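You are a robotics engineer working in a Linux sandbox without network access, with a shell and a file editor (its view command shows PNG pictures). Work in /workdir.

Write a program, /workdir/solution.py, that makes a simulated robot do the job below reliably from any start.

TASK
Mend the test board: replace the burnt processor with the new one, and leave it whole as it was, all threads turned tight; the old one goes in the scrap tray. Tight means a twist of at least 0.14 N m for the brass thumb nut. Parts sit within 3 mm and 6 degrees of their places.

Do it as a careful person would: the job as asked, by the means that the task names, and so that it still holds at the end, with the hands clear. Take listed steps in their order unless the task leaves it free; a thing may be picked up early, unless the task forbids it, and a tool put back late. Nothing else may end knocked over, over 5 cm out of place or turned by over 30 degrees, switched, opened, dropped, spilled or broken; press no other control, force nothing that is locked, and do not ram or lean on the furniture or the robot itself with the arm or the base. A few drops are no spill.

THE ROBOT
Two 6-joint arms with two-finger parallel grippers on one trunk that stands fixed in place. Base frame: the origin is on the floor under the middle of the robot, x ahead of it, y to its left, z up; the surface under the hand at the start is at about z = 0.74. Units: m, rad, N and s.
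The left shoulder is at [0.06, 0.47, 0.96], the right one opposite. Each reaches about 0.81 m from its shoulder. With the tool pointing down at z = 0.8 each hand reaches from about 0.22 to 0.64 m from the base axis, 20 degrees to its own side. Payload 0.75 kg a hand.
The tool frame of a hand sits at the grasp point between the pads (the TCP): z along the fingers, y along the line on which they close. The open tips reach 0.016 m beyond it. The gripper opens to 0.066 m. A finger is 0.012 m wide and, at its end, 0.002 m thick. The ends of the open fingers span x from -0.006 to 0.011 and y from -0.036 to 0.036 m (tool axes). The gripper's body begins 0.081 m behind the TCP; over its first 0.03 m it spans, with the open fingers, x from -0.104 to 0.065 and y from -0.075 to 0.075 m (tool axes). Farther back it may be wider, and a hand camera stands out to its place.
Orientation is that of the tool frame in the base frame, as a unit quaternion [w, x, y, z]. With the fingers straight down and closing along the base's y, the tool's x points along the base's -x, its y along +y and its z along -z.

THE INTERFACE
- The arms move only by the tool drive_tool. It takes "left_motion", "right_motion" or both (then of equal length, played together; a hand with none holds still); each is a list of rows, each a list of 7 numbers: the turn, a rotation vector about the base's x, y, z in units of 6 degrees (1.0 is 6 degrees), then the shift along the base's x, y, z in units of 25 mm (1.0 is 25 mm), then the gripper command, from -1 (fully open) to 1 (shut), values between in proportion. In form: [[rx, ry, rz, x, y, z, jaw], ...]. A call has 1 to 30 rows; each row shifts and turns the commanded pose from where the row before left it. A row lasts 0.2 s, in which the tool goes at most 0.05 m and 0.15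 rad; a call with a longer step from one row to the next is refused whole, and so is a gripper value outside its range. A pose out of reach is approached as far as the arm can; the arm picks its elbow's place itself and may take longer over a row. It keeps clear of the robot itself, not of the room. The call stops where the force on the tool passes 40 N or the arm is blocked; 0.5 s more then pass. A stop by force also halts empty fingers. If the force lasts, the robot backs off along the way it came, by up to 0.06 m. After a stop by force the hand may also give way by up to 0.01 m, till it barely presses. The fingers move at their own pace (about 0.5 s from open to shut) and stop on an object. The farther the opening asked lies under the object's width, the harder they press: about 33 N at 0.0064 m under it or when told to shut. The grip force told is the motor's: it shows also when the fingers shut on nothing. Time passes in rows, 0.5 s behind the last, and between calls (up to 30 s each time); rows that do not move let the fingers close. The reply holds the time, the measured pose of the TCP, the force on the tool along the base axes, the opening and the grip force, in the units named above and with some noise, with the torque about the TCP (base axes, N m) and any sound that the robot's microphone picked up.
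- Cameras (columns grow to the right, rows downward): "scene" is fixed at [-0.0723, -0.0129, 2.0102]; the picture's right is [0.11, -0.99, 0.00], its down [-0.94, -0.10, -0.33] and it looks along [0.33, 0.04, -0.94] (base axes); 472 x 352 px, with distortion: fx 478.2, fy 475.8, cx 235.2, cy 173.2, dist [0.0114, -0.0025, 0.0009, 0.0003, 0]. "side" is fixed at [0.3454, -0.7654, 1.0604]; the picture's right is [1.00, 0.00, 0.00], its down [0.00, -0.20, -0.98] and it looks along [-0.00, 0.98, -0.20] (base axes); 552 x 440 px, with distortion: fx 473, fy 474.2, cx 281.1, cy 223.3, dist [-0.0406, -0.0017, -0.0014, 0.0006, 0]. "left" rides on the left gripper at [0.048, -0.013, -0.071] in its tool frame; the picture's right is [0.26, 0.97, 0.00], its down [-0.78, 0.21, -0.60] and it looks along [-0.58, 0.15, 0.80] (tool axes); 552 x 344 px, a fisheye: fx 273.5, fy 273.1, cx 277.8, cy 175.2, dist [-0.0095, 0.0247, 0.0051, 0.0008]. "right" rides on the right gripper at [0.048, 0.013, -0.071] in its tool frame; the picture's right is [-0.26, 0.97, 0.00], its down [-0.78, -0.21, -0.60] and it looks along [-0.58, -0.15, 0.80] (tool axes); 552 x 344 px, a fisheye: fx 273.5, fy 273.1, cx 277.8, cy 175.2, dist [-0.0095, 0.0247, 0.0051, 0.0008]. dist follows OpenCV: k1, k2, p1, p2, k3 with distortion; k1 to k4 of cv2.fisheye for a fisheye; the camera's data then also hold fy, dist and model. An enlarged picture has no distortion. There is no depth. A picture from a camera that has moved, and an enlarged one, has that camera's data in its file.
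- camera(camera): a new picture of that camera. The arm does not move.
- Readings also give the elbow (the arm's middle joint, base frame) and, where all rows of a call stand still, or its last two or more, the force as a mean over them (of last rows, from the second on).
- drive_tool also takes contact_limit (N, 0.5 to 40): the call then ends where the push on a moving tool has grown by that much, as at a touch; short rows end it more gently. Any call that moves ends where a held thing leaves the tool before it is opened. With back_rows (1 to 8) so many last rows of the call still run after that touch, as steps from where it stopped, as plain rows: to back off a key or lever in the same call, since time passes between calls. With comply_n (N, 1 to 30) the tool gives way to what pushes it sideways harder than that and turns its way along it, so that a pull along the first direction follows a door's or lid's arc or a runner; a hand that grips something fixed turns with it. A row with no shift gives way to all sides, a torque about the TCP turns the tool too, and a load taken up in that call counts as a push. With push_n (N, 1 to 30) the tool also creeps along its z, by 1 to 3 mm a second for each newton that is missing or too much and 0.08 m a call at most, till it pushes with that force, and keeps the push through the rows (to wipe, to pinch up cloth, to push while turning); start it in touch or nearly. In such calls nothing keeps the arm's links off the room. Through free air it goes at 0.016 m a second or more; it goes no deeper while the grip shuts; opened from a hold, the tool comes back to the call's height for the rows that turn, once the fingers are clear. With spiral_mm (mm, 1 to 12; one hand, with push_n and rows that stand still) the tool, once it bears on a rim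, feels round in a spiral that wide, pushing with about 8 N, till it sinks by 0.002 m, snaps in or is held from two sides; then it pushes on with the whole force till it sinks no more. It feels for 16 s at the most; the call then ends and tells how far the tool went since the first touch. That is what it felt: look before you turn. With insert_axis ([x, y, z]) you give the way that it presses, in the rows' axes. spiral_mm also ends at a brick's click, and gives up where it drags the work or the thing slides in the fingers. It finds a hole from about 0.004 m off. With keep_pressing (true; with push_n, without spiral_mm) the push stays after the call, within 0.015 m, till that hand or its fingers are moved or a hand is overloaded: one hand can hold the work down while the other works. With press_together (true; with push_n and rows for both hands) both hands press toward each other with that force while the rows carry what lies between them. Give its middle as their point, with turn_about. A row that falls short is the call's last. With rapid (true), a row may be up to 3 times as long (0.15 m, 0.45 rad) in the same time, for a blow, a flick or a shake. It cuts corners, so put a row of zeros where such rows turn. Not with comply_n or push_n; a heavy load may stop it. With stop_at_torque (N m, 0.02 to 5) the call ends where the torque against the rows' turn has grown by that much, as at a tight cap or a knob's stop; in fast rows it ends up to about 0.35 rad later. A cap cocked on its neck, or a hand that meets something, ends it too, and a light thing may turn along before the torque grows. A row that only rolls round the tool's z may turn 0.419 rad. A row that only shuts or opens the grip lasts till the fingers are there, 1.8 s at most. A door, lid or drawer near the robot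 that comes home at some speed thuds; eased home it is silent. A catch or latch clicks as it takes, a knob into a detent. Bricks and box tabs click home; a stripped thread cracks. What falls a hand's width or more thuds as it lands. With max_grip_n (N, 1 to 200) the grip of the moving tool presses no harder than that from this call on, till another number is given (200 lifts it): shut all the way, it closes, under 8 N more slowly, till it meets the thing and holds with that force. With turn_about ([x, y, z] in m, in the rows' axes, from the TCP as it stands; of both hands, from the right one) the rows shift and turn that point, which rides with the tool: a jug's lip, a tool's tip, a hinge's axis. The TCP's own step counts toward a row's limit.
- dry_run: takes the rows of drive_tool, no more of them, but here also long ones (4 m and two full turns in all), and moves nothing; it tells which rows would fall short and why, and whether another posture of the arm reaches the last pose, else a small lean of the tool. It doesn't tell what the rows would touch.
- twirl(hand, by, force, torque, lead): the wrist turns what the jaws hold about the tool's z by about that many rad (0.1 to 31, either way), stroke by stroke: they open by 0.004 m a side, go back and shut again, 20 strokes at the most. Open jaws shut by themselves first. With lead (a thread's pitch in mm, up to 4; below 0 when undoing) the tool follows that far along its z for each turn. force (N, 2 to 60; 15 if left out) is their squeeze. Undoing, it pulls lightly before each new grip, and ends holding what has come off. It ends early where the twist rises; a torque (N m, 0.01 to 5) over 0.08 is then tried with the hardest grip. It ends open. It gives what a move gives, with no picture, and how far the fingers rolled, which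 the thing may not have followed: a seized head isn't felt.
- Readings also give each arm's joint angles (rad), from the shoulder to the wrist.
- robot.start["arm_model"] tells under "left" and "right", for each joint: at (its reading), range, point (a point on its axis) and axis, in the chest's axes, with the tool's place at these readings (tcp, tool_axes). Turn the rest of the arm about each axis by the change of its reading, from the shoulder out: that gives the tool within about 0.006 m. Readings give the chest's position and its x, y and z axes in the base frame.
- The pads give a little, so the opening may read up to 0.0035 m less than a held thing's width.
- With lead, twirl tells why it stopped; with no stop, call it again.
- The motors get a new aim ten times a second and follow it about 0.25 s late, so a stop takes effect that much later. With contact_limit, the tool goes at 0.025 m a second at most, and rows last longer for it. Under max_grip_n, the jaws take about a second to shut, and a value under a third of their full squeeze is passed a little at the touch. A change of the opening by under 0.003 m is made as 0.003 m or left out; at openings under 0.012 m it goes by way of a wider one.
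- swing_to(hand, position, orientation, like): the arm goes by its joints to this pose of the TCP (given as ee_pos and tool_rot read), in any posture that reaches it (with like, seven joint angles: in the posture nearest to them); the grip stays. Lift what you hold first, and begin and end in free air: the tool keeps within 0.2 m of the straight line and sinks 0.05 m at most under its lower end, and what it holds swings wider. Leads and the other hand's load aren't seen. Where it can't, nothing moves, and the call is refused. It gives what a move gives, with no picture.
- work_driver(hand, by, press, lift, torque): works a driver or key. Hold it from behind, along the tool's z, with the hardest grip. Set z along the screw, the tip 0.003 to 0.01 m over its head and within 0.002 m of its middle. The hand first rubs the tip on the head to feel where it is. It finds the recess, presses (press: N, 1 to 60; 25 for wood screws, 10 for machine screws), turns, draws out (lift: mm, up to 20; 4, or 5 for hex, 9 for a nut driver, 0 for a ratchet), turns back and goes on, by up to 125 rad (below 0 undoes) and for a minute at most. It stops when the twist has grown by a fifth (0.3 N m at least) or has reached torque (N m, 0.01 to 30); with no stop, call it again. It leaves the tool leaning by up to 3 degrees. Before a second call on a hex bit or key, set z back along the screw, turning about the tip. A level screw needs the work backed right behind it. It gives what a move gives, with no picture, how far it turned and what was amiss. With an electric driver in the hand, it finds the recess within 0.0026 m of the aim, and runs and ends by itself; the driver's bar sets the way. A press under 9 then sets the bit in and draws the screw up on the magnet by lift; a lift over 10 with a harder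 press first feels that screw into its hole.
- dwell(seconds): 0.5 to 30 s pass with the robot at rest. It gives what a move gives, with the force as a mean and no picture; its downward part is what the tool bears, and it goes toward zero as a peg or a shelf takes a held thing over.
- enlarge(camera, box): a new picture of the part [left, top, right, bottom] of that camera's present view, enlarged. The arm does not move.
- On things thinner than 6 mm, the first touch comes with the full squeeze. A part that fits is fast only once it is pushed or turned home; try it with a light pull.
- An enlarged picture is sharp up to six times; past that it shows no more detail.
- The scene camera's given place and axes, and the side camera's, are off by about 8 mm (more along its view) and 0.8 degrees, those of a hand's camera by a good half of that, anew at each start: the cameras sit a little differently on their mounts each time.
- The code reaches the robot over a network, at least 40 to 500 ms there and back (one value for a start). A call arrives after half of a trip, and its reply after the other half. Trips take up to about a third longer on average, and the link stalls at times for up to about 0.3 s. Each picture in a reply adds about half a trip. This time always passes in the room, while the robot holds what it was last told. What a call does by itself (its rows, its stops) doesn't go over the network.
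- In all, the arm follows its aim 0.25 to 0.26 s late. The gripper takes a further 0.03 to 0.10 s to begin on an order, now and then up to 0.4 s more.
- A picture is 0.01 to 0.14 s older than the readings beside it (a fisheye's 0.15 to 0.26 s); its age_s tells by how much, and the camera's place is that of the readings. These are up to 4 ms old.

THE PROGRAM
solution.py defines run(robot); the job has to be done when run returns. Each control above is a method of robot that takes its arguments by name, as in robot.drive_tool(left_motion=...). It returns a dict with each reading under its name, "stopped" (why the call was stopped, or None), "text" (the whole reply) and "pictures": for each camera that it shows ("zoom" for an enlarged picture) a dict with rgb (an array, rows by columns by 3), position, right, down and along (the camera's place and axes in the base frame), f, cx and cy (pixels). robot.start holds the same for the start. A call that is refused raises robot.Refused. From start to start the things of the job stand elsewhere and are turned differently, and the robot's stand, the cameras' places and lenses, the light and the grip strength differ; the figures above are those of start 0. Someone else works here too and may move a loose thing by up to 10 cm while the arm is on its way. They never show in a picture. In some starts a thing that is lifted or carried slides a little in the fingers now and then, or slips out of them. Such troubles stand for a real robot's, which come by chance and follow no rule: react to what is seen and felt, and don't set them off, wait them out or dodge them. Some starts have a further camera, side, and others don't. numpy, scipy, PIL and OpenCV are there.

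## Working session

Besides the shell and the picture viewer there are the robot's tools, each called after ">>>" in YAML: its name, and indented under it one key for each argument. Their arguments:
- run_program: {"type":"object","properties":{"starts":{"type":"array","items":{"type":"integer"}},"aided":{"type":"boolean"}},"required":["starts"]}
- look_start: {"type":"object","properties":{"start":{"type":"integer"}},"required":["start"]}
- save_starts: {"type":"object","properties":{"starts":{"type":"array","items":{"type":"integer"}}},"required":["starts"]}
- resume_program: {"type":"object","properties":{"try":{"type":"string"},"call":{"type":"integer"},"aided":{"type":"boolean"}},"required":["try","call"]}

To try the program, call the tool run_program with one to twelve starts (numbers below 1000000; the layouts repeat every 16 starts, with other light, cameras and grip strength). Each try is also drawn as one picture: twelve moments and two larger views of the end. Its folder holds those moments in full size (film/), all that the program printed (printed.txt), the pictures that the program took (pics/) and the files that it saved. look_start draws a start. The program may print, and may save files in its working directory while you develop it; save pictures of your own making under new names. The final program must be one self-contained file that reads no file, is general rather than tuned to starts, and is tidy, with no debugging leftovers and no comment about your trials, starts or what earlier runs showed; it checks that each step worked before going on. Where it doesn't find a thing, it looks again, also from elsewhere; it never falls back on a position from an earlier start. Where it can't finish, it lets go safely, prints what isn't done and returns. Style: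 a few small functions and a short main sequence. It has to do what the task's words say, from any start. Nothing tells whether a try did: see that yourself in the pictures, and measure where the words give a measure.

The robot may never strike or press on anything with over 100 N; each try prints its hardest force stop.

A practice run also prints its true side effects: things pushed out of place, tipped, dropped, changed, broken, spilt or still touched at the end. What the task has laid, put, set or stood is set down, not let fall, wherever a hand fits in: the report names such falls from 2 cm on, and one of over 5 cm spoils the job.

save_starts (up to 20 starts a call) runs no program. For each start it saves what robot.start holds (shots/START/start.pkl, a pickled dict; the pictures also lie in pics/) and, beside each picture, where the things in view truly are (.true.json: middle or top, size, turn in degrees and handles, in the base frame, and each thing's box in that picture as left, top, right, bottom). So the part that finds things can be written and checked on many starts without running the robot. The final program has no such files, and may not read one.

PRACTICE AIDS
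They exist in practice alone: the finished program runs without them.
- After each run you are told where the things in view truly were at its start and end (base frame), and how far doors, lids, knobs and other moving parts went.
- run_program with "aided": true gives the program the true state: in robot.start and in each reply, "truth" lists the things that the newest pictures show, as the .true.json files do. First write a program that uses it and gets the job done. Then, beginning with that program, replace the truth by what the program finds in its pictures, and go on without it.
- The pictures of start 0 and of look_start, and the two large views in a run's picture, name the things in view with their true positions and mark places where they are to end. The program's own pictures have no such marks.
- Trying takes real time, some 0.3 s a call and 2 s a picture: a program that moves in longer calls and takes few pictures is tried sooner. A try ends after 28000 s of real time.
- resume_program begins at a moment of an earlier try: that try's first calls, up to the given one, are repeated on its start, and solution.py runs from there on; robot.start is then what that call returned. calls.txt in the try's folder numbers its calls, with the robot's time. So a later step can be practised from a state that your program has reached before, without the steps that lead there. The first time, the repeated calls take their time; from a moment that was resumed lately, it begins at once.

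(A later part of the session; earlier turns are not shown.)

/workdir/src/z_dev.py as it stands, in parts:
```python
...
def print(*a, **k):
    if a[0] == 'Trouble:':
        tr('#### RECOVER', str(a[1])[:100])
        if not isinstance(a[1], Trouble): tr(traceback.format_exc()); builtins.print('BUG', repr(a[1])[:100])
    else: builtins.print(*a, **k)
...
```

```bash
cd /workdir && cat src/d_parts.py
```

```text
# ---------------------------------------------------------------- the parts

BAR_TOP = 0.778
STUD_TOP = 0.784
STUDS = [upright(0, 0.06, BAR_TOP), upright(0, -0.06, BAR_TOP)]
SOCKET = upright(0, 0, 0.759)
SEAT = upright(0, 0, 0.763)
SLOT = frame((0, 0, 6 * MM))
TRAY_FLOOR = 0.744
LANE = -0.064  # the x at which the processors pass the studs
FIXTURES = [cuboid(length, width, TABLE, top) + (x, y, 0) for x, y, length, width, top in (
    (0, 0, 4, 4, TABLE), (0, 0, 0.2, 0.2, 0.746), (0, 0, PCB_SIDE, PCB_SIDE, PCB),  # bench, plate, circuit board
    (-0.067, 0, 0.019, 0.148, 0.762), (0.056, 0, 0.012, 0.1, 0.764), (0.077, 0, 0.024, 0.156, 0.776),  # its fittings
    *((x, y, 0.011, 0.011, 0.771) for x in (-0.029, 0.029) for y in (-0.029, 0.029)),  # the block's guides
    *((0, y, 0.006, 0.006, STUD_TOP) for y in (-0.06, 0.06)))]


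def on_board(pose):
    return abs(pose[:2, 3]).max() < 0.11


def on_stud(pose):
    return min(apart(pose, stud) for stud in STUDS) < 5 * MM


def log_colours(rgb):
    return 100 * np.moveaxis(np.log(np.maximum(rgb, 0) + 10), -1, 0)


def greenness(rgb):
    red, green, blue = log_colours(rgb)
    return np.maximum(green - np.maximum(red, blue), 0)


def yellowness(rgb):
    red, green, blue = log_colours(rgb)
    return np.maximum(np.minimum(red, green) - blue, 0)


def brassiness(rgb):
    """Yellowness that allows for glare, in which brass turns pale."""
    return yellowness(rgb) * np.interp(rgb[..., :2].min(-1), (200, 240), (1, 3))


def lightness(rgb):
    return log_colours(rgb).mean(0)


def steepness(rgb, sigma):
    return np.max([np.hypot(*np.gradient(blurred(colour, sigma))) for colour in log_colours(rgb)], 0)


def best_match(image, pattern):
    """How well a pattern fits an image at best, and the row and column of its middle there."""
    scores = cv2.matchTemplate(np.float32(image), np.float32(pattern), cv2.TM_CCOEFF_NORMED)
    _, top, _, (col, row) = cv2.minMaxLoc(scores)
    return top, (row + pattern.shape[0] // 2, col + pattern.shape[1] // 2)


class Part:
    """A loose thing. Its frame lies in the middle of its underside; pose is where it was last seen.

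    A fallen one is tipped about its y axis: by a quarter turn it lies on its side, by half a turn on its head.
    To be seen, each kind gives sight(), and faces whose outlines are fitted to its tint, at a grain per pixel.
    To be taken, it gives grips (the tool's poses in its frame), its width there, and the opening to come with.
    """
    centre = np.eye(4)
    depth = stout = sink = 0.0
    leeway, headroom, least_match, signs = 3.5 * MM, 14 * MM, 0.5, [1]
    sway, tilts = 8, [(0, 0, 0), (0.4, 0, 0), (-0.4, 0, 0), (0, 0.4, 0), (0, -0.4, 0)]

    def __init__(self, name, pose):
        self.name, self.pose = name, pose
        self.misses, self.decoys = Counter(), []

    def solids(self, pose):
        return [carry(pose, self.body)]

    def ground(self, pose=None):
        """The place on which it rests."""
        corners = carry(self.pose if pose is None else pose, self.body)
        return upright(*(corners.min(0) + corners.max(0))[:2] / 2, max(corners[:, 2].min(), TABLE))

    def tipping(self):
        return 0.0

    def tipped(self, place, tipping):
        """Its pose when it rests with its centre over this place."""
        pose = place @ frame(turn=(0, tipping, 0)) @ inv(self.centre)
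        return raised(pose, place[2, 3] - carry(pose, self.body)[:, 2].min())

    def toppled(self, place, tipping):
        """Its pose when a hand that leaned to take it has rolled half a turn, and leans a little farther."""
        return self.tipped(place @ upright(0, 0, 0, np.pi), tipping - self.leans.sum())

    def laid(self, place):
        return self.tipped(place, self.tipping())

    def handicap(self, choice):
        return self.misses[choice]

    def route(self, target):
        """To and from the board it goes round a corner: not over the tray, and squarely over the board's edge."""
        near, far = sorted((self.pose[:2, 3], target[:2, 3]), key=norm)
        corner = nudged(target, np.r_[(min(near[0], far[0]), near[1]) - target[:2, 3], 0])
        return [corner, target] if on_board(self.pose) != on_board(target) else [target]

    def singled_out(self, view):
        return view

    def patches(self, view, places, tint, level, size):
        """The poses of the patches that have a colour, and about this size, both below and above the part's middle."""
        mask = np.all([blurred(tint(view.flatten(places + (0, 0, self.middle + up))), 1.0) > level
                       for up in {-self.depth, self.depth}], 0)
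        return [pose for pose, length, width, fill in blobs(mask, places, 5, self.stout)
                if abs(length - size[0]) < size[2] and abs(width - size[1]) < size[2] and fill > 0.6]

    def fit(self, view, pose, spread, axes, hidden):
        """The pose at which the part's edges fit the picture, within a spread along some axes, and how well they do."""
        def moved(x):
            return axes @ frame(x[:3], x[3:]) @ inv(axes) @ pose

        view = view.scaled(norm(pose[:3, 3] - view.pose[:3, 3]) / view.focus[0] / self.grain)
        score = blurred(self.tint(self.singled_out(view).rgb), 1.0)
        score[cv2.dilate(view.silhouette(hidden), np.ones((7, 7))) > 0] = np.nan
        x, match = fit_outlines([sign * score for sign, _ in zip(cycle(self.signs), self.faces)],
                                lambda x: [view.project(carry(moved(x), face)) for face in self.faces],
                                np.multiply(spread, [MM] * 3 + [DEG] * 3), self.reaches)
        return moved(x), match


class Nut(Part):
    head, boss = cylinder(10.75 * MM, 8 * MM, 21 * MM), cylinder(5.5 * MM, 0, 8 * MM)
    centre = frame((0, 0, 14.5 * MM))
    body = np.r_[head, boss]
    middle, depth, top, radius = 14 * MM, 5 * MM, 21 * MM, 11 * MM
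    grain, reaches = 0.25 * MM, (12, 7, 4, 2)
    outline = np.array([[0.0, 0.0]])
    width, opening, least_match = 20.5 * MM, 34 * MM, 0.38
    stout, sway, tilts = 7 * MM, 2, [(0, 0, 0)]
    leans, topple = np.radians([37, 47]), np.pi / 2

    def __init__(self, name, pose, tray):
        super().__init__(name, pose)
        self.tray, self.slant = tray, 0.0

    def tint(self, rgb):
        return np.minimum(yellowness(rgb), 50) if self.lies() else rgb[..., :2].min(-1) - rgb[..., 2]

    def lies(self):
        return self.tipping() == np.pi / 2

    def tipping(self):
        return round(tilt_of(self.pose) / (np.pi / 2)) * np.pi / 2

    @property
    def faces(self):
        return [self.head, self.boss if self.lies() else self.head[24:] if self.tipping() else self.head[:24]]

    @property
    def sink(self):
        return 5 * MM if self.tipping() else 0.0

    @property
    def grips(self):
        if self.lies():
            return [self.grip(np.pi / 2, yaw * DEG, lean * DEG) for yaw in (0, 180, 90, 270) for lean in (0, 25, -25)]
        return [self.grip(self.tipping(), yaw * DEG, self.slant) for yaw in range(0, 360, 45)]

    def handicap(self, choice):
        """A lying nut is taken aslant, or by its ends, only where there is no room beside it."""
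        return self.misses[choice] + self.lies() * (0.7 * (choice % 3 > 0) + 1.2 * (choice > 5))

    def grip(self, tipping, yaw=0.0, lean=0.0):
        """The grip round the head in which the tool points down when the nut is tipped by this angle."""
        offset = (-3 * MM, 0, -11.5 * MM) if tipping else (0, 0, -9 * MM)
        middle = self.centre @ frame(turn=(0, -tipping, 0)) @ downward(0, 0, 0, yaw)
        return middle @ frame(turn=(0, lean, 0)) @ frame(offset)

    def singled_out(self, view):
        """The picture without the tray, which is as yellow as the nut."""
        return view.without(view.silhouette(self.tray.solids(self.tray.pose)) > 0)

    def attitude(self, view, spot):
        """An upright nut shows its plain top; a fallen one is told by its silhouette."""
        face = lightness(view.flatten(grid(raised(spot, self.top), 6 * MM, MM / 4)))
        if on_stud(spot) or np.percentile(np.hypot(*np.gradient(blurred(face, 1))), 95) < 5.3:
            return spot
        near = view.silhouette([carry(spot, cylinder(17 * MM, 0, self.top))])
        mask = near & (blurred(yellowness(view.rgb), 1.5) > 20)
        middle = np.argwhere(mask).mean(0)

        def likeness(pose):
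            drawn = view.silhouette([carry(pose, self.head), carry(pose, self.boss)])
            drawn = np.roll(drawn, np.rint(middle - np.argwhere(drawn).mean(0)).astype(int), (0, 1))
            return (mask & drawn).sum() / (mask | drawn).sum()

        lying = [self.tipped(spot @ upright(0, 0, 0, yaw) @ frame((2.5 * MM, 0, 0)), np.pi / 2)
                 for yaw in np.arange(36) * 10 * DEG]
        return max([self.tipped(spot, np.pi), *lying], key=likeness)

    def sight(self, view, places):
        view = self.singled_out(view)
        return [self.attitude(view, upright(*patch[:3, 3], yaw_of(self.pose)))
                for patch in self.patches(view, places, brassiness, 35, (0.023, 0.021, 0.009))]


class Tray(Part):
    body = cuboid(0.110, 0.085, 0, 22 * MM)
    faces = [body]
    middle, depth, top, radius = 13 * MM, 7 * MM, 22 * MM, 70 * MM
    grain, reaches, stout = 0.8 * MM, (12, 7, 4, 2), 45 * MM
    tint = staticmethod(yellowness)

    def sight(self, view, places):
        return self.patches(view, places, lambda rgb: yellowness(rgb) + 2 * greenness(rgb), 40, (0.109, 0.084, 0.016))


class Chip(Part):
    """At yaw 0 its gold corner lies toward -x, +y, as it does in the socket."""
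    rim = np.array([[x, y, z] for z in (0, 1.6)
                    for x, y in ((1, 1), (-0.5, 1), (-1, 0.5), (-1, -1), (1, -1))]) * (18.85, 18.85, 1) * MM
    lid = np.concatenate([cylinder(3.6 * MM, 1.6 * MM, 4.1 * MM)[::2] + corner
                          for corner in cuboid(22 * MM, 22 * MM, 0, 0)[:4]])
    back = cuboid(37.7 * MM, 37.7 * MM, 0, 1.6 * MM)
    body = cuboid(38 * MM, 38 * MM, 0, 4.4 * MM)
    middle, top, radius = 1.6 * MM, 4.4 * MM, 27 * MM
    grain, reaches, signs = 0.18 * MM, (18, 10, 5, 2), [1, -1]
    outline = body[:4, :2] * 0.7
    sink, leeway, headroom = 5 * MM, 2 * MM, 8 * MM
    leans, topple = np.radians([42, 62]), np.pi
    tint = staticmethod(greenness)

    def __init__(self, name, pose, burnt):
        super().__init__(name, pose)
        self.burnt = burnt

    def tipping(self):
        return np.pi * (tilt_of(self.pose) > 60 * DEG)

    @property
    def faces(self):
        return [self.back] if self.tipping() else [self.rim, self.lid]

    @property
    def width(self):
        """It is held by its lid, or by its rim when it lies upside down."""
        return (36.6 if self.tipping() else 28) * MM

    @property
    def opening(self):
        return (44 if self.tipping() else 32.5) * MM

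    @property
    def grips(self):
        return [self.grip(self.tipping(), yaw * DEG, lean * DEG) for yaw in (0, 90, 180, 270) for lean in (0, 30, -30)]

    def handicap(self, choice):
        """It is taken aslant only where there is no room above it."""
        return self.misses[choice] + (choice % 3 > 0)

    def grip(self, tipping, yaw=0.0, lean=0.0):
        """The grip in which the tool points down when the processor is tipped by this angle."""
        tips = frame((-7 * MM * np.sin(tipping), 0, self.middle), (0, -tipping, 0)) @ downward(0, 0, 0, yaw)
        return tips @ frame(turn=(0, lean, 0)) @ frame(((10 * np.sin(lean) - 3) * MM, 0, -TIP))

    def route(self, target):
        """It goes between the guides and along the memory slots, rather than high over a stud."""
        ends = np.clip([self.pose[1, 3], target[1, 3]], -0.06, 0.06)
        bends = [nudged(target, (LANE - target[0, 3], y - target[1, 3], 0)) for y in ends]
        passes_stud = np.ptp(ends) > 0.02 and max(self.pose[0, 3], target[0, 3]) > LANE
        return [*bends, target] if passes_stud else [target]

    def scorched(self, view, pose):
        """A burnt lid is darker than the green rim round it, a new one brighter."""
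        rim = view.flatten(grid(raised(pose, self.middle), 18 * MM, MM / 2))
        lid = view.flatten(grid(raised(pose, self.top), 12 * MM, MM))
        green = rim[greenness(rim) >= np.percentile(greenness(rim), 75)]
        return np.percentile(lid[..., 1], 20) < 0.9 * np.median(green[:, 1])

    def keyed(self, view, pose):
        """The pose turned by the quarters that put the gold corner where it is seen."""
        def gold(turned):
            corner = grid(turned @ frame((-0.015, 0.015, MM)), 4 * MM, MM / 2)
            return np.percentile(yellowness(view.flatten(corner)), 90)

        return max((pose @ upright(0, 0, 0, quarter * np.pi / 2) for quarter in range(4)), key=gold)

    def sight(self, view, places):
        """Upside down, both processors are green all over."""
        found = []
        for level in (14, 8):
            for pose in self.patches(view, places, greenness, level, (0.038, 0.035, 0.011)):
                if np.median(greenness(view.flatten(grid(raised(pose, self.top), 9 * MM, MM)))) > 14:
                    yaw = yaw_of(self.pose) + wrapped(yaw_of(pose) - yaw_of(self.pose), np.pi / 2)
                    found.append(self.tipped(upright(*pose[:3, 3], yaw), np.pi))
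                elif self.scorched(view, pose) == self.burnt:
                    found.append(self.keyed(view, pose))
            if found:
                break
        return found


class Block(Part):
    """At yaw 0 its fins and the slot for the bar run along y."""
    faces = [cuboid(1.3 * MM, 58 * MM, 34 * MM, 34 * MM)[:4] + (side * (7.7 + 3.44 * fin) * MM, 0, 0)
             for side in (-1, 1) for fin in range(7)]
    body = cuboid(58 * MM, 58 * MM, 0, 34 * MM)
    middle, top, radius = 34 * MM, 34 * MM, 41 * MM
    grain, reaches, least_match = 0.22 * MM, (5, 3, 2), 0.62
    grips = [downward(0, 0, 32 * MM, yaw) @ frame((-2.5 * MM, 0, 0)) for yaw in (-np.pi / 2, np.pi / 2)]
    outline = np.r_[body[:4, :2], [[0, 0.06], [0, -0.06], [0, 0]]]
    width, opening = 57.4 * MM, OPEN
    tint = staticmethod(lightness)

    def solids(self, pose):
        return [carry(pose, self.body), carry(pose @ SLOT, Bar.body)]

    def sight(self, view, places):
        """Look for the fins' tops at their last height, then higher and lower, and from close by also tilted."""
        size, step = spacing(places), 0.05 * (view.pose[2, 3] - 0.78)
        ups = sorted(np.arange(-6, 7) * step, key=abs) if step < 0.02 else [0]
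        top = upright(*places.mean((0, 1)) + (0, 0, self.top), yaw_of(self.pose))
        best = self.search(view, [raised(top, up) for up in ups if TABLE + self.top - step < top[2, 3] + up < 0.825],
                           len(places) // 2 * size, size, np.arange(-90, 90, 1.5))
        if best[0] < 0.7 and step < 0.02:
            tilted = [raised(best[1], up, (view.pose - best[1])[:3, 3]) @ frame(turn=np.multiply(tilt, share))
                      for up, share, tilt in product(ups, (0.5, 1, 1.5), self.tilts[1:])]
            best = self.search(view, tilted, 0.062, size, (-3, 0, 3), best)
        return [best[1] @ frame((0, 0, -self.top))] if best[0] > 0.35 else []

    def search(self, view, planes, half, size, yaws, best=(-1, None)):
        """How well the two groups of fins fit at best on one of these planes, and their pose there."""
        across, along = (np.arange(-(reach // size), reach // size + 1) * size for reach in (0.017, 0.034))
        x, y = np.meshgrid(across, along, indexing="ij")
        group = np.float32(np.cos(x * 2 * np.pi / (3.44 * MM)) * (abs(x) < 0.013) * (abs(y) < 0.029))
        middle, shift = round(half / size), round(0.018 / size)
        for plane in planes:
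            light = lightness(view.flatten(grid(plane, half, size)))
            ridges = np.clip(blurred(light, 0.3 * MM / size) - blurred(light, 1.4 * MM / size), -15, 15)
            for yaw in yaws:
                turned = cv2.warpAffine(ridges, cv2.getRotationMatrix2D((middle, middle), -yaw, 1), ridges.shape)
                scores = cv2.matchTemplate(grainy(turned, 1), group, cv2.TM_CCOEFF_NORMED)
                scores = blurred(cv2.dilate(scores, np.ones((9, 17))), 3)
                _, score, _, (col, row) = cv2.minMaxLoc(np.minimum(scores[:-2 * shift], scores[2 * shift:]))
                if score > best[0]:
                    offset = (np.array([row + shift, col]) + np.array(group.shape) // 2 - middle) * size
                    best = score, plane @ upright(0, 0, 0, yaw * DEG) @ frame((*offset, 0))
            if best[0] > 0.7:
                break
        return best


class Bar(Part):
    """It rides loosely in the block's slot."""
    body = cuboid(13 * MM, 136 * MM, 0, 9 * MM)
    faces = [body]
    top, radius = 9 * MM, 69 * MM
    grain, reaches, least_match = 0.35 * MM, (12, 7, 4, 2), 0.25

    def tint(self, rgb):
        return -log_colours(rgb).max(0)

    def slide(self, view, pose):
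        """How far it lies along the slot from this pose, told by the edges of its ends and holes."""
        places = grid(np.eye(4), 0.096, MM / 4)[358:411]
        flat = view.flatten(carry(pose @ frame((0, 0, self.top)), places))
        edges = np.minimum(steepness(flat, 2.5), 6) * cv2.erode(np.uint8(flat.any(-1)), np.ones((13, 13)))
        x, y, _ = np.moveaxis(abs(places[12:-12, 104:-104]), -1, 0) / MM
        likeness, place = best_match(edges, np.exp(-np.minimum(abs(y - 68), abs(np.hypot(x, y - 60) - 2.7)) ** 2))
        if likeness < 0.35:
            raise Trouble(f"the {self.name} is not in its slot")
        return places[place][1]


def free_room(view, places):
    """For each place, how far it lies inside the bare mat round the board."""
    flat = view.flatten(places)
    _, labels = cv2.connectedComponents(np.uint8((steepness(flat, 1.0) < 3.5) & flat.any(-1)), connectivity=4)
    beside = labels[abs(abs(places[..., :2]).max(-1) - 0.115) < 0.008]
    mat = cv2.morphologyEx((labels == np.bincount(beside[beside > 0]).argmax()).astype(np.uint8),
                           cv2.MORPH_CLOSE, np.ones((3, 3)))
    return depths(np.pad(mat, 1))[1:-1, 1:-1] * spacing(places)
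```

```bash
cd /workdir && cat src/a_base.py src/z_dev.py tools/build.sh tools/e.sh; cat /tmp/q2.py
```

```text
"""Replace the burnt processor of the test board.

All places are given in the board's frame: the origin lies under the middle of the socket,
x runs from the memory slots to the ports, y along the clamp bar, and z is the base's height.
The hand cameras track the print on the circuit board, which tells where the hands truly are.
"""
from collections import Counter
from contextlib import suppress
from copy import copy
from itertools import cycle, product

import cv2
import numpy as np
from numpy.linalg import inv, norm
from scipy.ndimage import map_coordinates
from scipy.optimize import least_squares
from scipy.spatial.transform import Rotation

MM = 0.001
DEG = np.pi / 180
TABLE = 0.740
PCB = 0.754
PCB_SIDE = 0.170
TIP = 0.016
OPEN = 0.066
STROKE = 2.9
UP = np.array([0.0, 0, 1])
WORKPLACE = np.array([0.38, 0.1, TABLE])  # this and the robot's own measures are in the base frame
PLATFORM_FRONT, PLATFORM_TOP, COLUMN = 0.172, 0.832, 0.085


class Trouble(Exception):
    """A step that did not work."""


# ---------------------------------------------------------------- geometry

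def frame(place=(0, 0, 0), turn=(0, 0, 0)):
    pose = np.eye(4)
    pose[:3, :3] = cv2.Rodrigues(np.array(turn, float))[0]
    pose[:3, 3] = place
    return pose


def frame_of_axes(place, axes):
    return frame(place, Rotation.from_matrix(np.transpose(axes)).as_rotvec())


def upright(x, y, z, yaw=0.0):
    return frame((x, y, z), (0, 0, yaw))


def downward(x, y, z, yaw=0.0):
    """The tool with its fingers straight down; at yaw 0 they close along y."""
    return upright(x, y, z, yaw) @ np.diag([-1.0, 1, -1, 1])


def nudged(pose, shift=(0, 0, 0), turn=(0, 0, 0)):
    """The pose shifted, and turned about its own origin, along the fixed axes."""
    moved = frame(turn=turn) @ pose
    moved[:3, 3] = pose[:3, 3] + shift
    return moved


def raised(pose, height, way=UP):
    return nudged(pose, way / way[2] * height)


def at_height(pose, height, way=UP):
    return raised(pose, height - pose[2, 3], way)


def apart(one, other):
    """How far two poses lie apart, seen from above."""
    return norm(one[:2, 3] - other[:2, 3])


def tilt_of(pose):
    return np.arccos(np.clip(pose[2, 2], -1, 1))


def gap(goal, pose):
    """The turn and the shift that lead from pose to goal."""
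    turn = Rotation.from_matrix(goal[:3, :3] @ pose[:3, :3].T).as_rotvec()
    return np.r_[turn, goal[:3, 3] - pose[:3, 3]]


def carry(pose, points):
    return np.asarray(points) @ pose[:3, :3].T + pose[:3, 3]


def yaw_of(pose):
    return np.arctan2(-pose[0, 1], pose[1, 1])


def wrapped(angle, period=2 * np.pi):
    return (angle + period / 2) % period - period / 2


def cuboid(length, width, low, high):
    return np.array([[x * length / 2, y * width / 2, z]
                     for z in (high, low) for x, y in ((1, 1), (-1, 1), (-1, -1), (1, -1))])


def cylinder(radius, low, high):
    angles = np.arange(24) * 15 * DEG
    return np.array([[radius * np.cos(a), radius * np.sin(a), z] for z in (high, low) for a in angles])


def overlap(moving, fixed, margin):
    """How far some convex solids must be raised to pass over others, with a margin sideways."""
    def plan(corners, rim):
        return cv2.convexHull(np.float32(corners[:, None, :2] + cuboid(rim, rim, 0, 0)[:4, :2]).reshape(-1, 2) / MM)

    tops = [(plan(corners, 2 * margin), corners[:, 2].max()) for corners in fixed]
    bottoms = [(plan(corners, 0), corners[:, 2].min()) for corners in moving]
    return max(top - bottom for one, top in tops for other, bottom in bottoms
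               if cv2.intersectConvexConvex(one, other)[0] > 0)


def finger(width, side, length=0.02):
    """The corners of the end of a finger in the tool frame."""
    tip = np.array([[x, y, 16] for x in (-1.5, 8.5) for y in (0, 1.6)]) * MM
    back = np.array([[x, y, -4] for x in (-8.5, 12.4) for y in (1.9, 10.6)]) * MM
    return (np.r_[tip, tip + (back - tip) * length / 0.02] + (0, width / 2, 0)) * (1, side, 1)


def gripper(width):
    """Points on the outer edges of the gripper in the tool frame: fingers, rail, motor, camera and its box."""
    half = width / 2 / MM
    edges = [[(x, half + 2, 16), (4 * x, half + 27, -55), (3 * x, 76, -80), (3 * x, 76, -100), (4 * x, 30, -200)]
             for x in (-7, 7)] + [[(50, 25, -70), (66, 25, -85), (25, 25, -105)],
                                  [(-60, 20, -118), (-97, 20, -98), (-110, 20, -120)]]
    points = np.concatenate([np.linspace(a, b, 6) for edge in edges for a, b in zip(edge, edge[1:])])
    return np.r_[points, points * (1, -1, 1)] * MM




# ======== DEV ONLY
import pickle, time, traceback, functools
np.set_printoptions(precision=1, suppress=True, linewidth=200)
LOG = []; TR = open('trace.txt', 'w'); VIEWS = []; R = [None]
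def tr(*a): print(f'{R[0].n:4d}', *a, file=TR, flush=True)
class Spy:
    def __init__(s, robot):
        s._r = robot; s.start = robot.start; s.Refused = robot.Refused; s.n = 0; s.truth = {}; R[0] = s; s.note(robot.start)
    def note(s, r):
        for i, t in enumerate(r.get('truth') or []):
            if 'centre' in t: s.truth.setdefault(t['name'], []); s.truth[t['name']] = [u for u in r['truth'] if u['name'] == t['name']]
    def __getattr__(s, name):
        def call(**kw):
            r = getattr(s._r, name)(**kw); s.n += 1; s.note(r)
            extra = [f'{k}={v}' for k, v in r.items() if k not in ('text', 'truth', 'pictures', 'time', 'taken', 'stopped') and not k.startswith(('left_', 'right_', 'chest', 'left joints', 'right joints')) and 'times' not in k and not k.startswith(('stops so', 'stopped in'))]
            if r.get('stopped') or extra: tr(f'   !! [{name}] {str(r.get("stopped"))[:90]}', *extra)
            LOG.append((s.n, name, kw, {k: v for k, v in r.items() if k != 'pictures'}))
            return r
        return call
def pp(p): return f'{(p[:3,3]-(0,0,TABLE))/MM} y{yaw_of(p)/DEG:.1f} t{tilt_of(p)/DEG:.1f}'
def true_of(name):
    T = R[0].truth; key = {'left nut': 'brass thumb nut', 'right nut': 'brass thumb nut', 'finned block': 'finned aluminium block', 'clamp bar': 'black clamp bar'}.get(name, name)
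    if key not in T or not ORIGIN: return ''
    return ' T:' + ' '.join(f"({(t['centre'][0]-ORIGIN[0])/MM:.0f},{(t['centre'][1]-ORIGIN[1])/MM:.0f},{(t['foot_top_z'][0]-TABLE)/MM:.0f} y{t['yaw']+90:.0f} t{t['tilt']})" for t in T[key])
ORIGIN = []
def wrap(cls, name, after):
    f = getattr(cls, name)
    @functools.wraps(f)
    def g(self, *a, **k):
        try: r = f(self, *a, **k)
        except Trouble as t: tr(f'   xx {name}: {t}'); raise
        txt = after(self, r, *a, **k)
        if txt: tr(f'{name}:', txt)
        return r
    setattr(cls, name, g)
def st(h): return f'{h.side[0]} {pp(h.pose())} F{np.array(h.reply[h.side + "_force"])} w{h.width/MM:.1f} g{h.reply[h.side + "_grasp_force"]}'
def _fit(s, r, view, pose, *a):
    VIEWS.append(dict(n=R[0].n, name=s.name, view={**view.__dict__, 'rgb': view.rgb.clip(0, 255).astype(np.uint8)}, guess=pose, args=a, pose=r[0], match=r[1]))
wrap(Part, 'fit', _fit)
def _best(s, r, part, guesses, *a):
    L = [e for e in VIEWS if e['n'] == R[0].n]; e = [e for e in L if e['pose'] is r][0]
    VIEWS[-len(L):] = [dict(e, guess=guesses[0])]
    return f"{part.name} {pp(r)} d{gap(r, guesses[0])[3:]/MM} m{e['match']:.2f} of {len(L)}" + true_of(part.name)
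_best_fit = Hand.best_fit
def best_fit(s, part, guesses, *a):
    try: r = _best_fit(s, part, guesses, *a)
    except Trouble: tr('fit: FAIL', _best(s, max((e for e in VIEWS if e['n'] == R[0].n), key=lambda e: e['match'])['pose'], part, guesses)); raise
    tr('fit:', _best(s, r, part, guesses)); return r
Hand.best_fit = best_fit
wrap(Arm, 'locate', lambda s, r: None if r else 'FAILED')
_trim = Arm.trim
def trim(s, goal, *a):
    n = R[0].n; g = s.pose(s.solve(goal)); _trim(s, goal, *a)
    if R[0].n - n > 6: tr(f'trim: {R[0].n - n} calls, miss {gap(s.pose(), g)[3:]/MM}')
Arm.trim = trim
wrap(Arm, 'calibrate', lambda s, r: f'{s.side} {s.error[:6]/DEG} {s.error[6:12]/MM}')
wrap(Arm, 'roll', lambda s, r, *a, **k: f'q{s.joints[5]:.2f} lag {(s.joints[5]-s.aim[5])*1000:.0f} T{s.reply[s.side + "_torque"][2]} z{(s.pose()[2,3]-TABLE)/MM:.1f} w{s.width/MM:.1f}' if s.opening == 0 else None)
wrap(Hand, 'lower', lambda s, r, goal, *a: st(s) + f' off {gap(s.pose(), goal)[3:]/MM}')
wrap(Arm, 'drive', lambda s, r, *a, **k: SINK and SINK.append((s.pose()[:3, 3] - at_height(SINK[0], s.pose()[2, 3], WAY[0])[:3, 3] * (1, 1, 0) - SINK[0][:3, 3] * (0, 0, 1)) / MM)); WAY = [UP]
SINK = []; _sink = Arm.sink
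def sink(s, goal, *a):
    WAY[0] = a[0] if a else UP; SINK[:] = [goal]; _sink(s, goal, *a); tr('sink:', *[f'{p[0]:.1f},{p[1]:.1f},{p[2]:.1f}' for p in SINK[1:]], f'F{s.reply[s.side + "_force"][2]}'); SINK[:] = []
Arm.sink = sink
wrap(Hand, 'close_on', lambda s, r, *a: st(s))
wrap(Hand, 'comes_off', lambda s, r, n: f'{r} ' + st(s))
wrap(Hand, 'check_hold', lambda s, r: f'{s.hold[:3,3]/MM} tilt {s.hold[:2,2]/DEG}')
wrap(Bar, 'slide', lambda s, r, v, p: f'{r/MM:.1f} at {pp(p)}' + true_of('clamp bar'))
wrap(Job, 'find', lambda s, r, p, *a: f'{p.name} {pp(p.pose)}' + true_of(p.name))
wrap(Job, 'set_aside', lambda s, r, p, *a: f'{p.name} {pp(r)}')
wrap(Job, 'turning_place', lambda s, r, *a: f'{r[0].side} {pp(r[1])}')
wrap(Hand, 'regrip', lambda s, r, n, a: f'z{(n.pose[2,3]-TABLE)/MM:.2f}')
def save_state(job, k):
    import copy
    def strip(o): return {k: v for k, v in o.__dict__.items() if k != 'robot'}
    class P(pickle.Pickler):
        def persistent_id(s, o): return 'robot' if o is R[0] else None
        def reducer_override(s, o):
            if type(o).__name__ in CLASSES: return (dict, ((('__c', type(o).__name__),),), None, None, iter(o.__dict__.items()))
            return NotImplemented
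    P(open(f's{k}.pkl', 'wb')).dump(dict(job=job, origin=list(ORIGIN), n=R[0].n))
CLASSES = ('Job', 'Hand', 'Bench', 'View', 'Nut', 'Block', 'Chip', 'Tray', 'Bar')
def load_state(path):
    class U(pickle.Unpickler):
        def persistent_load(s, i): return R[0]
    d = U(open(path, 'rb')).load(); made = {}
    def build(o):
        if isinstance(o, list): return [build(v) for v in o]
        if isinstance(o, dict) and '__c' in o:
            if id(o) not in made:
                c = globals()[o['__c']]; made[id(o)] = x = c.__new__(c); x.__dict__.update({k: build(v) for k, v in o.items() if k != '__c'})
            return made[id(o)]
        return o
    ORIGIN[:] = d['origin']; R[0].n = d['n']; job = build(d['job']); fresh = Job.__new__(Job); job.robot = R[0]
    for h in job.hands:
        if not hasattr(h, 'mirror'): h.mirror = m = np.array([h.sign, 1, 1, h.sign, 1, h.sign]); h.zero = h.zero * m; h.axes = h.axes * m[:, None]; h.joints = h.joints * m; h.aim = h.aim * m; h.last_seen = h.last_seen * m; h.error[:6] *= m
    job.bench.parts = [*job.nuts, job.block, job.burnt, job.fresh, job.tray]
    for p in job.bench.parts: p.misses = Counter(); p.decoys = []
    if not hasattr(job, 'bar'): job.bar = Bar('clamp bar', SEAT @ SLOT); job.spare = None
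    return job
def side_look(bench, p, half=0.05, start=0):
    v = View(pickle.load(open('/workdir/shots/%d/start.pkl' % start, 'rb'))['pictures']['side']); v.pose = bench.base @ v.pose
    R[0].enlarge(camera='side', box=v.box_round(np.array(p) + cuboid(2*half, 0, -half*.8, half*.8)))
import builtins
def print(*a, **k):
    if a[0] == 'Trouble:':
        tr('#### RECOVER', str(a[1])[:100])
        if not isinstance(a[1], Trouble): tr(traceback.format_exc()); builtins.print('BUG', repr(a[1])[:100])
    else: builtins.print(*a, **k)
real_run = run
def run(robot):
    robot = Spy(robot)
    if 'finned aluminium block' in robot.truth and robot.start['time'] < 1: ORIGIN[:] = robot.truth['finned aluminium block'][0]['centre']
    try: experiment(robot)
    except Exception as e: tr(traceback.format_exc()); print('FAILED', repr(e)[:200])
    finally: pickle.dump(LOG, open('log.pkl', 'wb')); pickle.dump(VIEWS, open('views.pkl', 'wb'))
#!/bin/bash
# build.sh [exp file [run step]]
cd /workdir; cat src/[a-y]_*.py > solution.py
if [ -n "$1" ]; then cat src/z_dev.py "$1" >> solution.py; fi
if [ -n "$2" ]; then echo "RESUME = ('/workdir/runs/$2/s$3.pkl', $3)" >> solution.py; grep "==== step $3" runs/$2/trace.txt; fi
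python3 -m py_compile solution.py
#!/bin/bash
# e.sh run: drops and troubles
for r in /workdir/runs/$1*; do echo "== ${r##*/}"; grep "====\|####" $r/trace.txt | sed 's/#### //; s/RECOVER/!/; s/processor//; s/  */ /g; s/==== step/s/; s/\[ /[/; s/\.[0-9]*//g; s/DROP/D/; s/the //g' | grep -v "! test drop" | cut -c1-${2:-130} | awk '/ s [0-9]+$/{s=$3; next} {k=$0; sub(/^ *[0-9]+ /,"",k); if (k==last) {printf "+"; next}; last=k; printf "\ns%s%s", s, $0}'; echo; done
import sys; sys.path.insert(0,'/tmp')
import pickle,numpy as np
np.set_printoptions(precision=2,suppress=True,linewidth=200)
def dump(run,a,b,side='left',k=0):
    L=pickle.load(open(f'runs/{run}/log.pkl','rb'))
    print(run)
    for n,name,kw,r in L:
        if a<=n<=b and 'time' in r:
            rows=kw.get(side+'_motion'); s=np.sum(rows,0)[3:6]*25 if rows else None
            print(n,name,round(r.get('time',0),1),len(rows) if rows else '',s,np.array(r.get(side+'_ee_pos',[0]*3))*1000,r.get(side+'_force'),r.get(side+'_torque'),r.get(side+'_grip_width'),[ (t['centre'],t['yaw'],t['tilt']) for t in r.get('truth',[]) if 'nut' in t['name']][k:k+1])
dump(sys.argv[1],int(sys.argv[2]),int(sys.argv[3]),*sys.argv[4:5],*[int(a) for a in sys.argv[5:]])
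```

```bash
cd /workdir && ls runs | grep 086; bash tools/e.sh 086 90 | grep -v "TRY . ok" | cut -c1-110 | head -120
```

```text
086_start266
086_start267
086_start282
086_start288
086_start411
086_start412
== 086_start266

s21418 TRY S FAIL off [0 -0 -0] hx 3 hz 23 ht -7 lean 6 (2,-62,41 y261 t8) (-9,-67,38 y98 t2
s21418 ! no catch
s21810 ! stopped in row 1 (left hand): force on tool passed its limit at 40 N (readings are 
s22056 ! stopped in row 1 (left hand): force on tool passed its limit at 40 N (readings are 
== 086_start267

s2 278 ! something is in way at right nut
s2 368 ! right nut is not as it should be
s21356 TRY S FAIL off [0 -0 -0] hx 1 hz 24 ht -10 lean 8 (1,-58,41 y-73 t8) (5,-71,37 y118 t
s21356 ! no catch
s21645 TRY S FAIL off [0 -0 0] hx 1 hz 23 ht -10 lean 8 (1,-58,41 y18 t7) (5,-69,39 y214 t26
s21645 ! no catch
s21929 TRY S FAIL off [-0 -1 0] hx 1 hz 21 ht -9 lean 8 (0,-59,42 y170 t7) (5,-71,39 y5 t24)
s21929 ! no catch
s22221 TRY S FAIL off [-0 -0 -0] hx 2 hz 22 ht -9 lean 8 (1,-59,41 y-77 t7) (7,-69,38 y114 t
s22221 ! no catch
== 086_start282

s2 452 ! stopped in row 1 (right hand): force on tool passed its limit at 40 N (readings are
s21079 ! stopped in row 1 (right hand): force on tool passed its limit at 40 N (readings are
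s21220 TRY S FAIL off [-0 -0 0] hx 1 hz 22 ht -8 lean 7 (0,-60,42 y12 t0) (0,-60,42 y198 t0)
s21220 ! no catch
s21223 ! stopped in row 3 (right hand): force on tool passed its limit at 40 N (readings are++++
s21238 ! stopped in row 4 (right hand): force on tool passed its limit at 40 N (readings are
s21264 ! right nut is not at its last place
s21353 ! right nut is nowhere to be seen
s21372 ! right nut is not at its last place
s21461 ! right nut is nowhere to be seen
s21480 ! right nut is not at its last place
s21568 ! right nut is nowhere to be seen
s21587 ! right nut is not at its last place
s21675 ! right nut is nowhere to be seen
s21694 ! right nut is not at its last place
s21783 ! right nut is nowhere to be seen
s21802 ! right nut is not at its last place
s21891 ! right nut is nowhere to be seen
s21910 ! right nut is not at its last place
s21999 ! right nut is nowhere to be seen
s22018 ! right nut is not at its last place
s22106 ! right nut is nowhere to be seen
s22125 ! right nut is not at its last place
s22214 ! right nut is nowhere to be seen
s22233 ! right nut is not at its last place
s22321 ! right nut is nowhere to be seen
s22340 ! right nut is not at its last place
== 086_start288

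s2 188 ! right nut is not as it should be
s2 876 ! stopped in row 1 (left hand): force on tool passed its limit at 40 N (readings are 
s21384 ! stopped in row 1 (left hand): force on tool passed its limit at 40 N (readings are 
== 086_start411

s2 697 ! stopped in row 1 (left hand): force on tool passed its limit at 40 N (readings are 
s21039 TRY S FAIL off [0 0 -0] hx 1 hz 23 ht -7 lean 7 (2,-61,40 y188 t10) (-9,-62,40 y20 t2
s21039 ! no catch
s21420 TRY S FAIL off [0 -0 0] hx 1 hz 23 ht -7 lean 8 (1,-61,43 y36 t8) (-3,-63,46 y230 t9)
s21420 ! no catch
s21613 TRY S FAIL off [-0 0 1] hx 0 hz 20 ht -7 lean 6 (1,-61,42 y24 t12) (-4,-56,48 y219 t2
s21613 ! no catch
s21793 TRY S FAIL off [0 0 0] hx 1 hz 24 ht -7 lean 7 (1,-62,41 y-5 t6) (-7,-62,44 y188 t21)
s21793 ! no catch
s22072 TRY R FAIL off [0 -0 -0] hx 3 hz 23 ht -8 lean 6 (0,-60,42 y128 t0) (0,-60,42 y-48 t0
s22072 ! no catch
s22074 ! stopped in row 3 (left hand): force on tool passed its limit at 40 N (readings are 
== 086_start412

s2 909 ! stopped in row 1 (left hand): force on tool passed its limit at 40 N (readings are 
```

```bash
cd /workdir && awk '$1>=1195 && $1<=1380' runs/086_start282/trace.txt | cut -c1-230 | head -70
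```

```text
1201 fit: right nut [ -1.6 -63.1  54.9] y-0.1 t0.6 d[-0.1 -0.   0.1] m0.94 of 1 T:(0,60,38 y0 t0) (-1,-63,54 y-11 t0)
1201 check_hold: [ 1.   0.1 21.7] tilt [-7.6 -0.4]
1202 roll: q-0.01 lag -7 T-0.04 z78.0 w20.4
1207 fit: right nut [ -0.7 -60.4  50.8] y3.6 t0.2 d[ 0.   0.  -0.1] m0.94 of 1 T:(0,60,38 y0 t0) (-1,-60,50 y-7 t0)
1207 check_hold: [ 1.   0.1 21.8] tilt [-7.6 -0.5]
1217 sink: -0.1,-1.0,11.8 -0.3,-0.8,9.2 -1.0,-0.6,6.7 -0.7,-0.4,6.5 -0.9,-0.6,6.5 -0.7,-0.4,6.4 -0.8,-0.5,6.4 F12.3
1218 roll: q-2.89 lag 6 T0.06 z64.4 w20.2
1220 comes_off: True r [ -0.6 -61.3  67.7] y-117.1 t172.4 F[10.3 11.7 -9.9] w20.4 g32.5
1220 #### TRY S FAIL off [-0.8 -0.5  0.4] hx 1.0 hz 22 ht -8 lean 7.6 (0,-60,42 y12 t0) (0,-60,42 y198 t0)
1220 #### RECOVER no catch
1222    !! [drive_tool] stopped in row 3 (right hand): the force on the tool passed its limit at 40 N (the reading
1223    xx drive: stopped in row 3 (right hand): the force on the tool passed its limit at 40 N (the readings are from after the stop); the commanded pose is now the measured one
1223 #### RECOVER stopped in row 3 (right hand): the force on the tool passed its limit at 40 N (the readings are from
1225    !! [drive_tool] stopped in row 3 (right hand): the force on the tool passed its limit at 40 N (the reading
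1226    xx drive: stopped in row 3 (right hand): the force on the tool passed its limit at 40 N (the readings are from after the stop); the commanded pose is now the measured one
1226 #### RECOVER stopped in row 3 (right hand): the force on the tool passed its limit at 40 N (the readings are from
1228    !! [drive_tool] stopped in row 3 (right hand): the force on the tool passed its limit at 40 N (the reading
1229    xx drive: stopped in row 3 (right hand): the force on the tool passed its limit at 40 N (the readings are from after the stop); the commanded pose is now the measured one
1229 #### RECOVER stopped in row 3 (right hand): the force on the tool passed its limit at 40 N (the readings are from
1231    !! [drive_tool] stopped in row 3 (right hand): the force on the tool passed its limit at 40 N (the reading
1232    xx drive: stopped in row 3 (right hand): the force on the tool passed its limit at 40 N (the readings are from after the stop); the commanded pose is now the measured one
1232 #### RECOVER stopped in row 3 (right hand): the force on the tool passed its limit at 40 N (the readings are from
1234    !! [drive_tool] stopped in row 3 (right hand): the force on the tool passed its limit at 40 N (the reading
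1235    xx drive: stopped in row 3 (right hand): the force on the tool passed its limit at 40 N (the readings are from after the stop); the commanded pose is now the measured one
1235 #### RECOVER stopped in row 3 (right hand): the force on the tool passed its limit at 40 N (the readings are from
1237    !! [drive_tool] stopped in row 4 (right hand): the force on the tool passed its limit at 40 N (the reading
1238    xx drive: stopped in row 4 (right hand): the force on the tool passed its limit at 40 N (the readings are from after the stop); the commanded pose is now the measured one
1238 #### RECOVER stopped in row 4 (right hand): the force on the tool passed its limit at 40 N (the readings are from
1245 find: scrap tray [  26.  -200.2    0. ] y-90.0 t0.0 T:(25,-200,0 y0 t0)
1248 find: right nut [ 13.1 -54.1   0. ] y-1.9 t0.0 T:(0,60,38 y0 t0) (0,-60,42 y203 t0)
1264 #### RECOVER the right nut is not at its last place
1267 find: scrap tray [  26.  -200.2    0. ] y-90.0 t0.0 T:(25,-200,0 y0 t0)
1353    xx find: the right nut is nowhere to be seen
1353 #### RECOVER the right nut is nowhere to be seen
1356 find: scrap tray [  26.  -200.2    0. ] y-90.0 t0.0 T:(25,-200,0 y0 t0)
1357 find: right nut [ 13.1 -54.1   0. ] y-1.9 t0.0 T:(0,60,38 y0 t0) (0,-60,42 y203 t0)
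1372 #### RECOVER the right nut is not at its last place
1375 find: scrap tray [  26.  -200.2    0. ] y-90.0 t0.0 T:(25,-200,0 y0 t0)
```

```bash
cd /workdir && python3 /tmp/q2.py 086_start282 1210 1242 right 0 | cut -c1-220; ls runs/086_start282/pics | awk -F_ '$1>=1240 && $1<=1275' | tr '\n' ' '
```

```text
086_start282
1210 drive_tool 1526.9 1 [ 0.45 -0.18  5.17] [460.1  -0.2 818.4] [-10.9, -13.0, 0.4] [0.12, 0.0, -0.07] 0.0204 [([0.462, 0.122, 0.788], -90.0, 0)]
1211 drive_tool 1527.9 1 [ -1.66  -2.24 -11.94] [459.8  -1.1 812.3] [2.2, 2.7, 3.3] [-0.08, 0.24, -0.02] 0.0204 [([0.462, 0.122, 0.788], -90.0, 0)]
1212 drive_tool 1528.8 1 [ 0.1   0.68 -1.9 ] [459.6  -0.9 809.7] [3.8, 3.0, 1.8] [-0.23, 0.1, 0.02] 0.0204 [([0.462, 0.122, 0.788], -90.0, 0)]
1213 drive_tool 1529.8 1 [ 0.24  0.54 -1.91] [459.   -0.7 807.2] [-10.2, -10.0, 1.6] [-0.12, 0.14, 0.03] 0.0204 [([0.462, 0.122, 0.788], -90.0, 0)]
1214 drive_tool 1530.7 1 [ 0.68  0.41 -1.89] [459.3  -0.5 807. ] [7.4, 8.3, 10.6] [-0.26, 0.29, 0.03] 0.0204 [([0.462, 0.122, 0.788], -90.0, 0)]
1215 drive_tool 1531.7 1 [-0.6  -0.7  -2.14] [459.1  -0.7 807. ] [-14.6, -15.9, 6.9] [0.43, 0.03, 0.01] 0.0204 [([0.462, 0.122, 0.788], -90.0, 0)]
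1216 drive_tool 1532.6 1 [-0.6  -0.69 -2.14] [459.3  -0.6 806.9] [7.5, 8.4, 11.9] [-0.17, 0.42, 0.03] 0.0204 [([0.462, 0.122, 0.788], -90.0, 0)]
1217 drive_tool 1533.6 1 [-0.59 -0.68 -2.13] [459.2  -0.7 806.9] [9.2, 10.4, 12.3] [-0.23, 0.28, 0.03] 0.0204 [([0.462, 0.122, 0.788], -90.0, 0)]
1218 drive_tool 1537.5 15 [-0.03 -0.09 -0.01] [461.1   1.9 805.2] [-2.7, -2.3, 2.2] [0.05, -0.24, 0.06] 0.0202 [([0.462, 0.122, 0.788], -90.0, 0)]
1219 drive_tool 1538.5 1 [ 5.26  6.58 30.17] [461.    1.8 805.4] [23.9, 26.2, -9.6] [-0.13, 0.31, 0.05] 0.0202 [([0.462, 0.122, 0.788], -90.0, 0)]
1220 drive_tool 1539.7 1 [1.15 0.72 6.59] [460.2   0.5 808.5] [10.3, 11.7, -9.9] [-0.07, 0.45, 0.04] 0.0204 [([0.462, 0.122, 0.788], -90.0, 0)]
1221 drive_tool 1540.9 2 [-3.38 -3.56  3.49] [460.    0.3 808.7] [19.0, 20.6, -18.4] [0.39, -0.11, 0.04] 0.0204 [([0.462, 0.122, 0.788], -90.0, 0)]
1222 drive_tool 1542.3 15 [-55.86 -87.89 -39.53] [459.1  -1.9 809.8] [-15.3, -17.5, -0.3] [0.14, -0.09, -0.03] 0.0204 [([0.462, 0.122, 0.788], -90.0, 0)]
1223 swing_to 1543.3  None [459.3  -1.8 809.8] [11.8, 13.8, 1.0] [-0.17, 0.08, 0.01] 0.0202 [([0.462, 0.122, 0.788], -90.0, 0)]
1224 drive_tool 1544.5 2 [ 1.89  2.13 24.81] [458.3  -2.8 811.3] [-6.9, -7.2, -21.3] [0.38, -0.08, -0.02] 0.0204 [([0.462, 0.122, 0.788], -90.0, 0)]
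1225 drive_tool 1546.0 15 [-57.55 -88.69 -43.84] [458.3  -3.5 811.8] [-13.9, -16.2, -2.5] [0.31, -0.12, -0.03] 0.0202 [([0.462, 0.122, 0.788], -90.0, 0)]
1226 swing_to 1546.9  None [458.5  -3.4 811.7] [14.2, 16.7, 1.0] [-0.19, 0.43, 0.04] 0.0202 [([0.462, 0.122, 0.788], -90.0, 0)]
1227 drive_tool 1548.1 2 [ 1.97  2.2  22.79] [458.2  -3.6 812.1] [15.8, 17.5, -16.4] [0.29, -0.2, -0.01] 0.0202 [([0.462, 0.122, 0.788], -90.0, 0)]
1228 drive_tool 1549.4 14 [-56.05 -86.48 -43.6 ] [457.5  -5.3 812.4] [-14.3, -17.0, -0.7] [0.31, -0.04, 0.01] 0.0202 [([0.462, 0.122, 0.788], -90.0, 0)]
1229 swing_to 1550.4  None [457.6  -5.2 812.4] [6.7, 7.6, -0.2] [0.02, 0.09, -0.01] 0.0202 [([0.462, 0.122, 0.788], -90.0, 0)]
1230 drive_tool 1551.6 2 [ 1.89  2.23 22.16] [457.2  -5.5 812.7] [4.1, 6.3, -20.0] [0.29, -0.19, 0.02] 0.0202 [([0.462, 0.122, 0.788], -90.0, 0)]
1231 drive_tool 1553.0 14 [-55.19 -84.9  -43.43] [456.7  -6.8 813.4] [-14.5, -16.8, -0.8] [0.3, -0.05, -0.04] 0.0202 [([0.462, 0.122, 0.788], -90.0, 0)]
1232 swing_to 1553.9  None [456.7  -6.8 813.4] [0.8, 2.4, -2.0] [0.22, -0.07, -0.05] 0.0202 [([0.462, 0.122, 0.788], -90.0, 0)]
1233 drive_tool 1555.1 2 [ 1.84  2.17 21.11] [456.4  -7.  813.7] [2.1, 3.5, -18.0] [0.22, -0.15, -0.03] 0.0202 [([0.462, 0.122, 0.788], -90.0, 0)]
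1234 drive_tool 1556.5 13 [-54.26 -83.39 -43.24] [454.7 -10.3 815.2] [-15.9, -18.7, 2.5] [0.1, -0.09, -0.04] 0.0202 [([0.462, 0.122, 0.788], -90.0, 0)]
1235 swing_to 1557.5  None [454.8 -10.3 815.2] [12.7, 14.1, 1.1] [-0.23, 0.17, 0.03] 0.0202 [([0.462, 0.122, 0.788], -90.0, 0)]
1236 drive_tool 1558.5 1 [ 2.01  2.23 19.2 ] [454.3 -10.7 815.9] [11.3, 10.5, -14.2] [-0.26, 0.25, -0.02] 0.0202 [([0.462, 0.122, 0.788], -90.0, 0)]
1237 drive_tool 1559.9 13 [-52.58 -80.23 -42.96] [458.7 -19.6 816.8] [-12.9, -18.7, 0.1] [0.06, 0.04, -0.01] 0.0 [([0.462, 0.122, 0.788], -90.0, 0)]
1238 swing_to 1560.8  None [460.  -19.4 818. ] [8.5, 9.7, -0.3] [-0.14, 0.1, -0.02] 0.0 [([0.462, 0.122, 0.788], -90.0, 0)]
1239 drive_tool 1562.0 1 [0. 0. 0.] [463.7 -23.5 817.4] [7.2, 5.8, -1.4] [-0.06, 0.02, 0.04] 0.0139 [([0.462, 0.122, 0.788], -90.0, 0)]
1240 drive_tool 1563.8 5 [ 2.22 -6.9  29.7 ] [461.1 -26.1 837.8] [14.1, 16.3, -3.9] [0.23, -0.1, -0.05] 0.0141 [([0.462, 0.122, 0.788], -90.0, 0)]
1241 swing_to 1564.8  None [461.5 -25.7 837.1] [10.8, 11.7, -0.5] [-0.11, 0.22, -0.01] 0.0141 [([0.462, 0.122, 0.788], -90.0, 0)]
1242 drive_tool 1565.9 2 [ 1.25  1.6  36.75] [461.  -26.1 861.7] [1.4, 1.6, -6.2] [0.17, -0.2, 0.0] 0.0141 [([0.462, 0.122, 0.788], -90.0, 0)]
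1255_zoom.json 1255_zoom.png 1261_right.json 1261_right.png 1262_zoom.json 1262_zoom.png 1267_right.json 1267_right.png 1268_zoom.json 1268_zoom.png 
```

```bash
cd /workdir && cat tools/pics.py; python3 - <<'E'
import pickle
L=pickle.load(open('/workdir/runs/086_start282/log.pkl','rb'))
for n,name,kw,r in L:
    if 1243<=n<=1266: print(n,name,kw if name in('enlarge','camera') else '')
E
ls runs/086_start282/pics | sort -n | awk -F_ '$1+0>=1230 && $1+0<=1275' | grep png | tr '\n' ' '; ls runs/086_start282/pics | wc -l
```

```text
import sys
exec(open('/workdir/tools/devlib.py').read())
ims=[]; S=int(os.environ.get('S',330))
for a in sys.argv[1:]:
    if 'start' in a: r=Replay(a,0); continue
    k=min(r.files,key=lambda m:abs(m-int(a))); im=pic(r.files[k])['rgb']; im=cv2.resize(im,None,fx=S/max(im.shape),fy=S/max(im.shape),interpolation=cv2.INTER_AREA); cv2.putText(im,str(k),(3,14),0,.5,(0,255,0)); ims.append(im)
show(ims,int(os.environ.get('C',4)))
1243 drive_tool 
1244 swing_to 
1245 enlarge {'camera': 'scene', 'box': [228, 125, 363, 258]}
1246 enlarge {'camera': 'scene', 'box': [184, 104, 326, 242]}
1247 enlarge {'camera': 'scene', 'box': [186, 113, 321, 243]}
1248 enlarge {'camera': 'scene', 'box': [181, 105, 315, 233]}
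1249 drive_tool 
1250 swing_to 
1251 dwell 
1252 camera {'camera': 'right'}
1253 enlarge {'camera': 'right', 'box': [206, 0, 331, 109]}
1254 drive_tool 
1255 swing_to 
1256 dwell 
1257 camera {'camera': 'right'}
1258 enlarge {'camera': 'right', 'box': [208, 0, 342, 101]}
1259 drive_tool 
1260 drive_tool 
1261 swing_to 
1262 dwell 
1263 camera {'camera': 'right'}
1264 enlarge {'camera': 'right', 'box': [191, 0, 316, 100]}
1265 drive_tool 
1266 swing_to 
1230_zoom.png 1231_zoom.png 1236_right.png 1237_zoom.png 1255_zoom.png 1261_right.png 1262_zoom.png 1267_right.png 1268_zoom.png 1404
```

```bash
cd /workdir && S=280 python3 tools/pics.py 086_start282 1248 1252 1253 1258 1264
```

```text
(no output)
```

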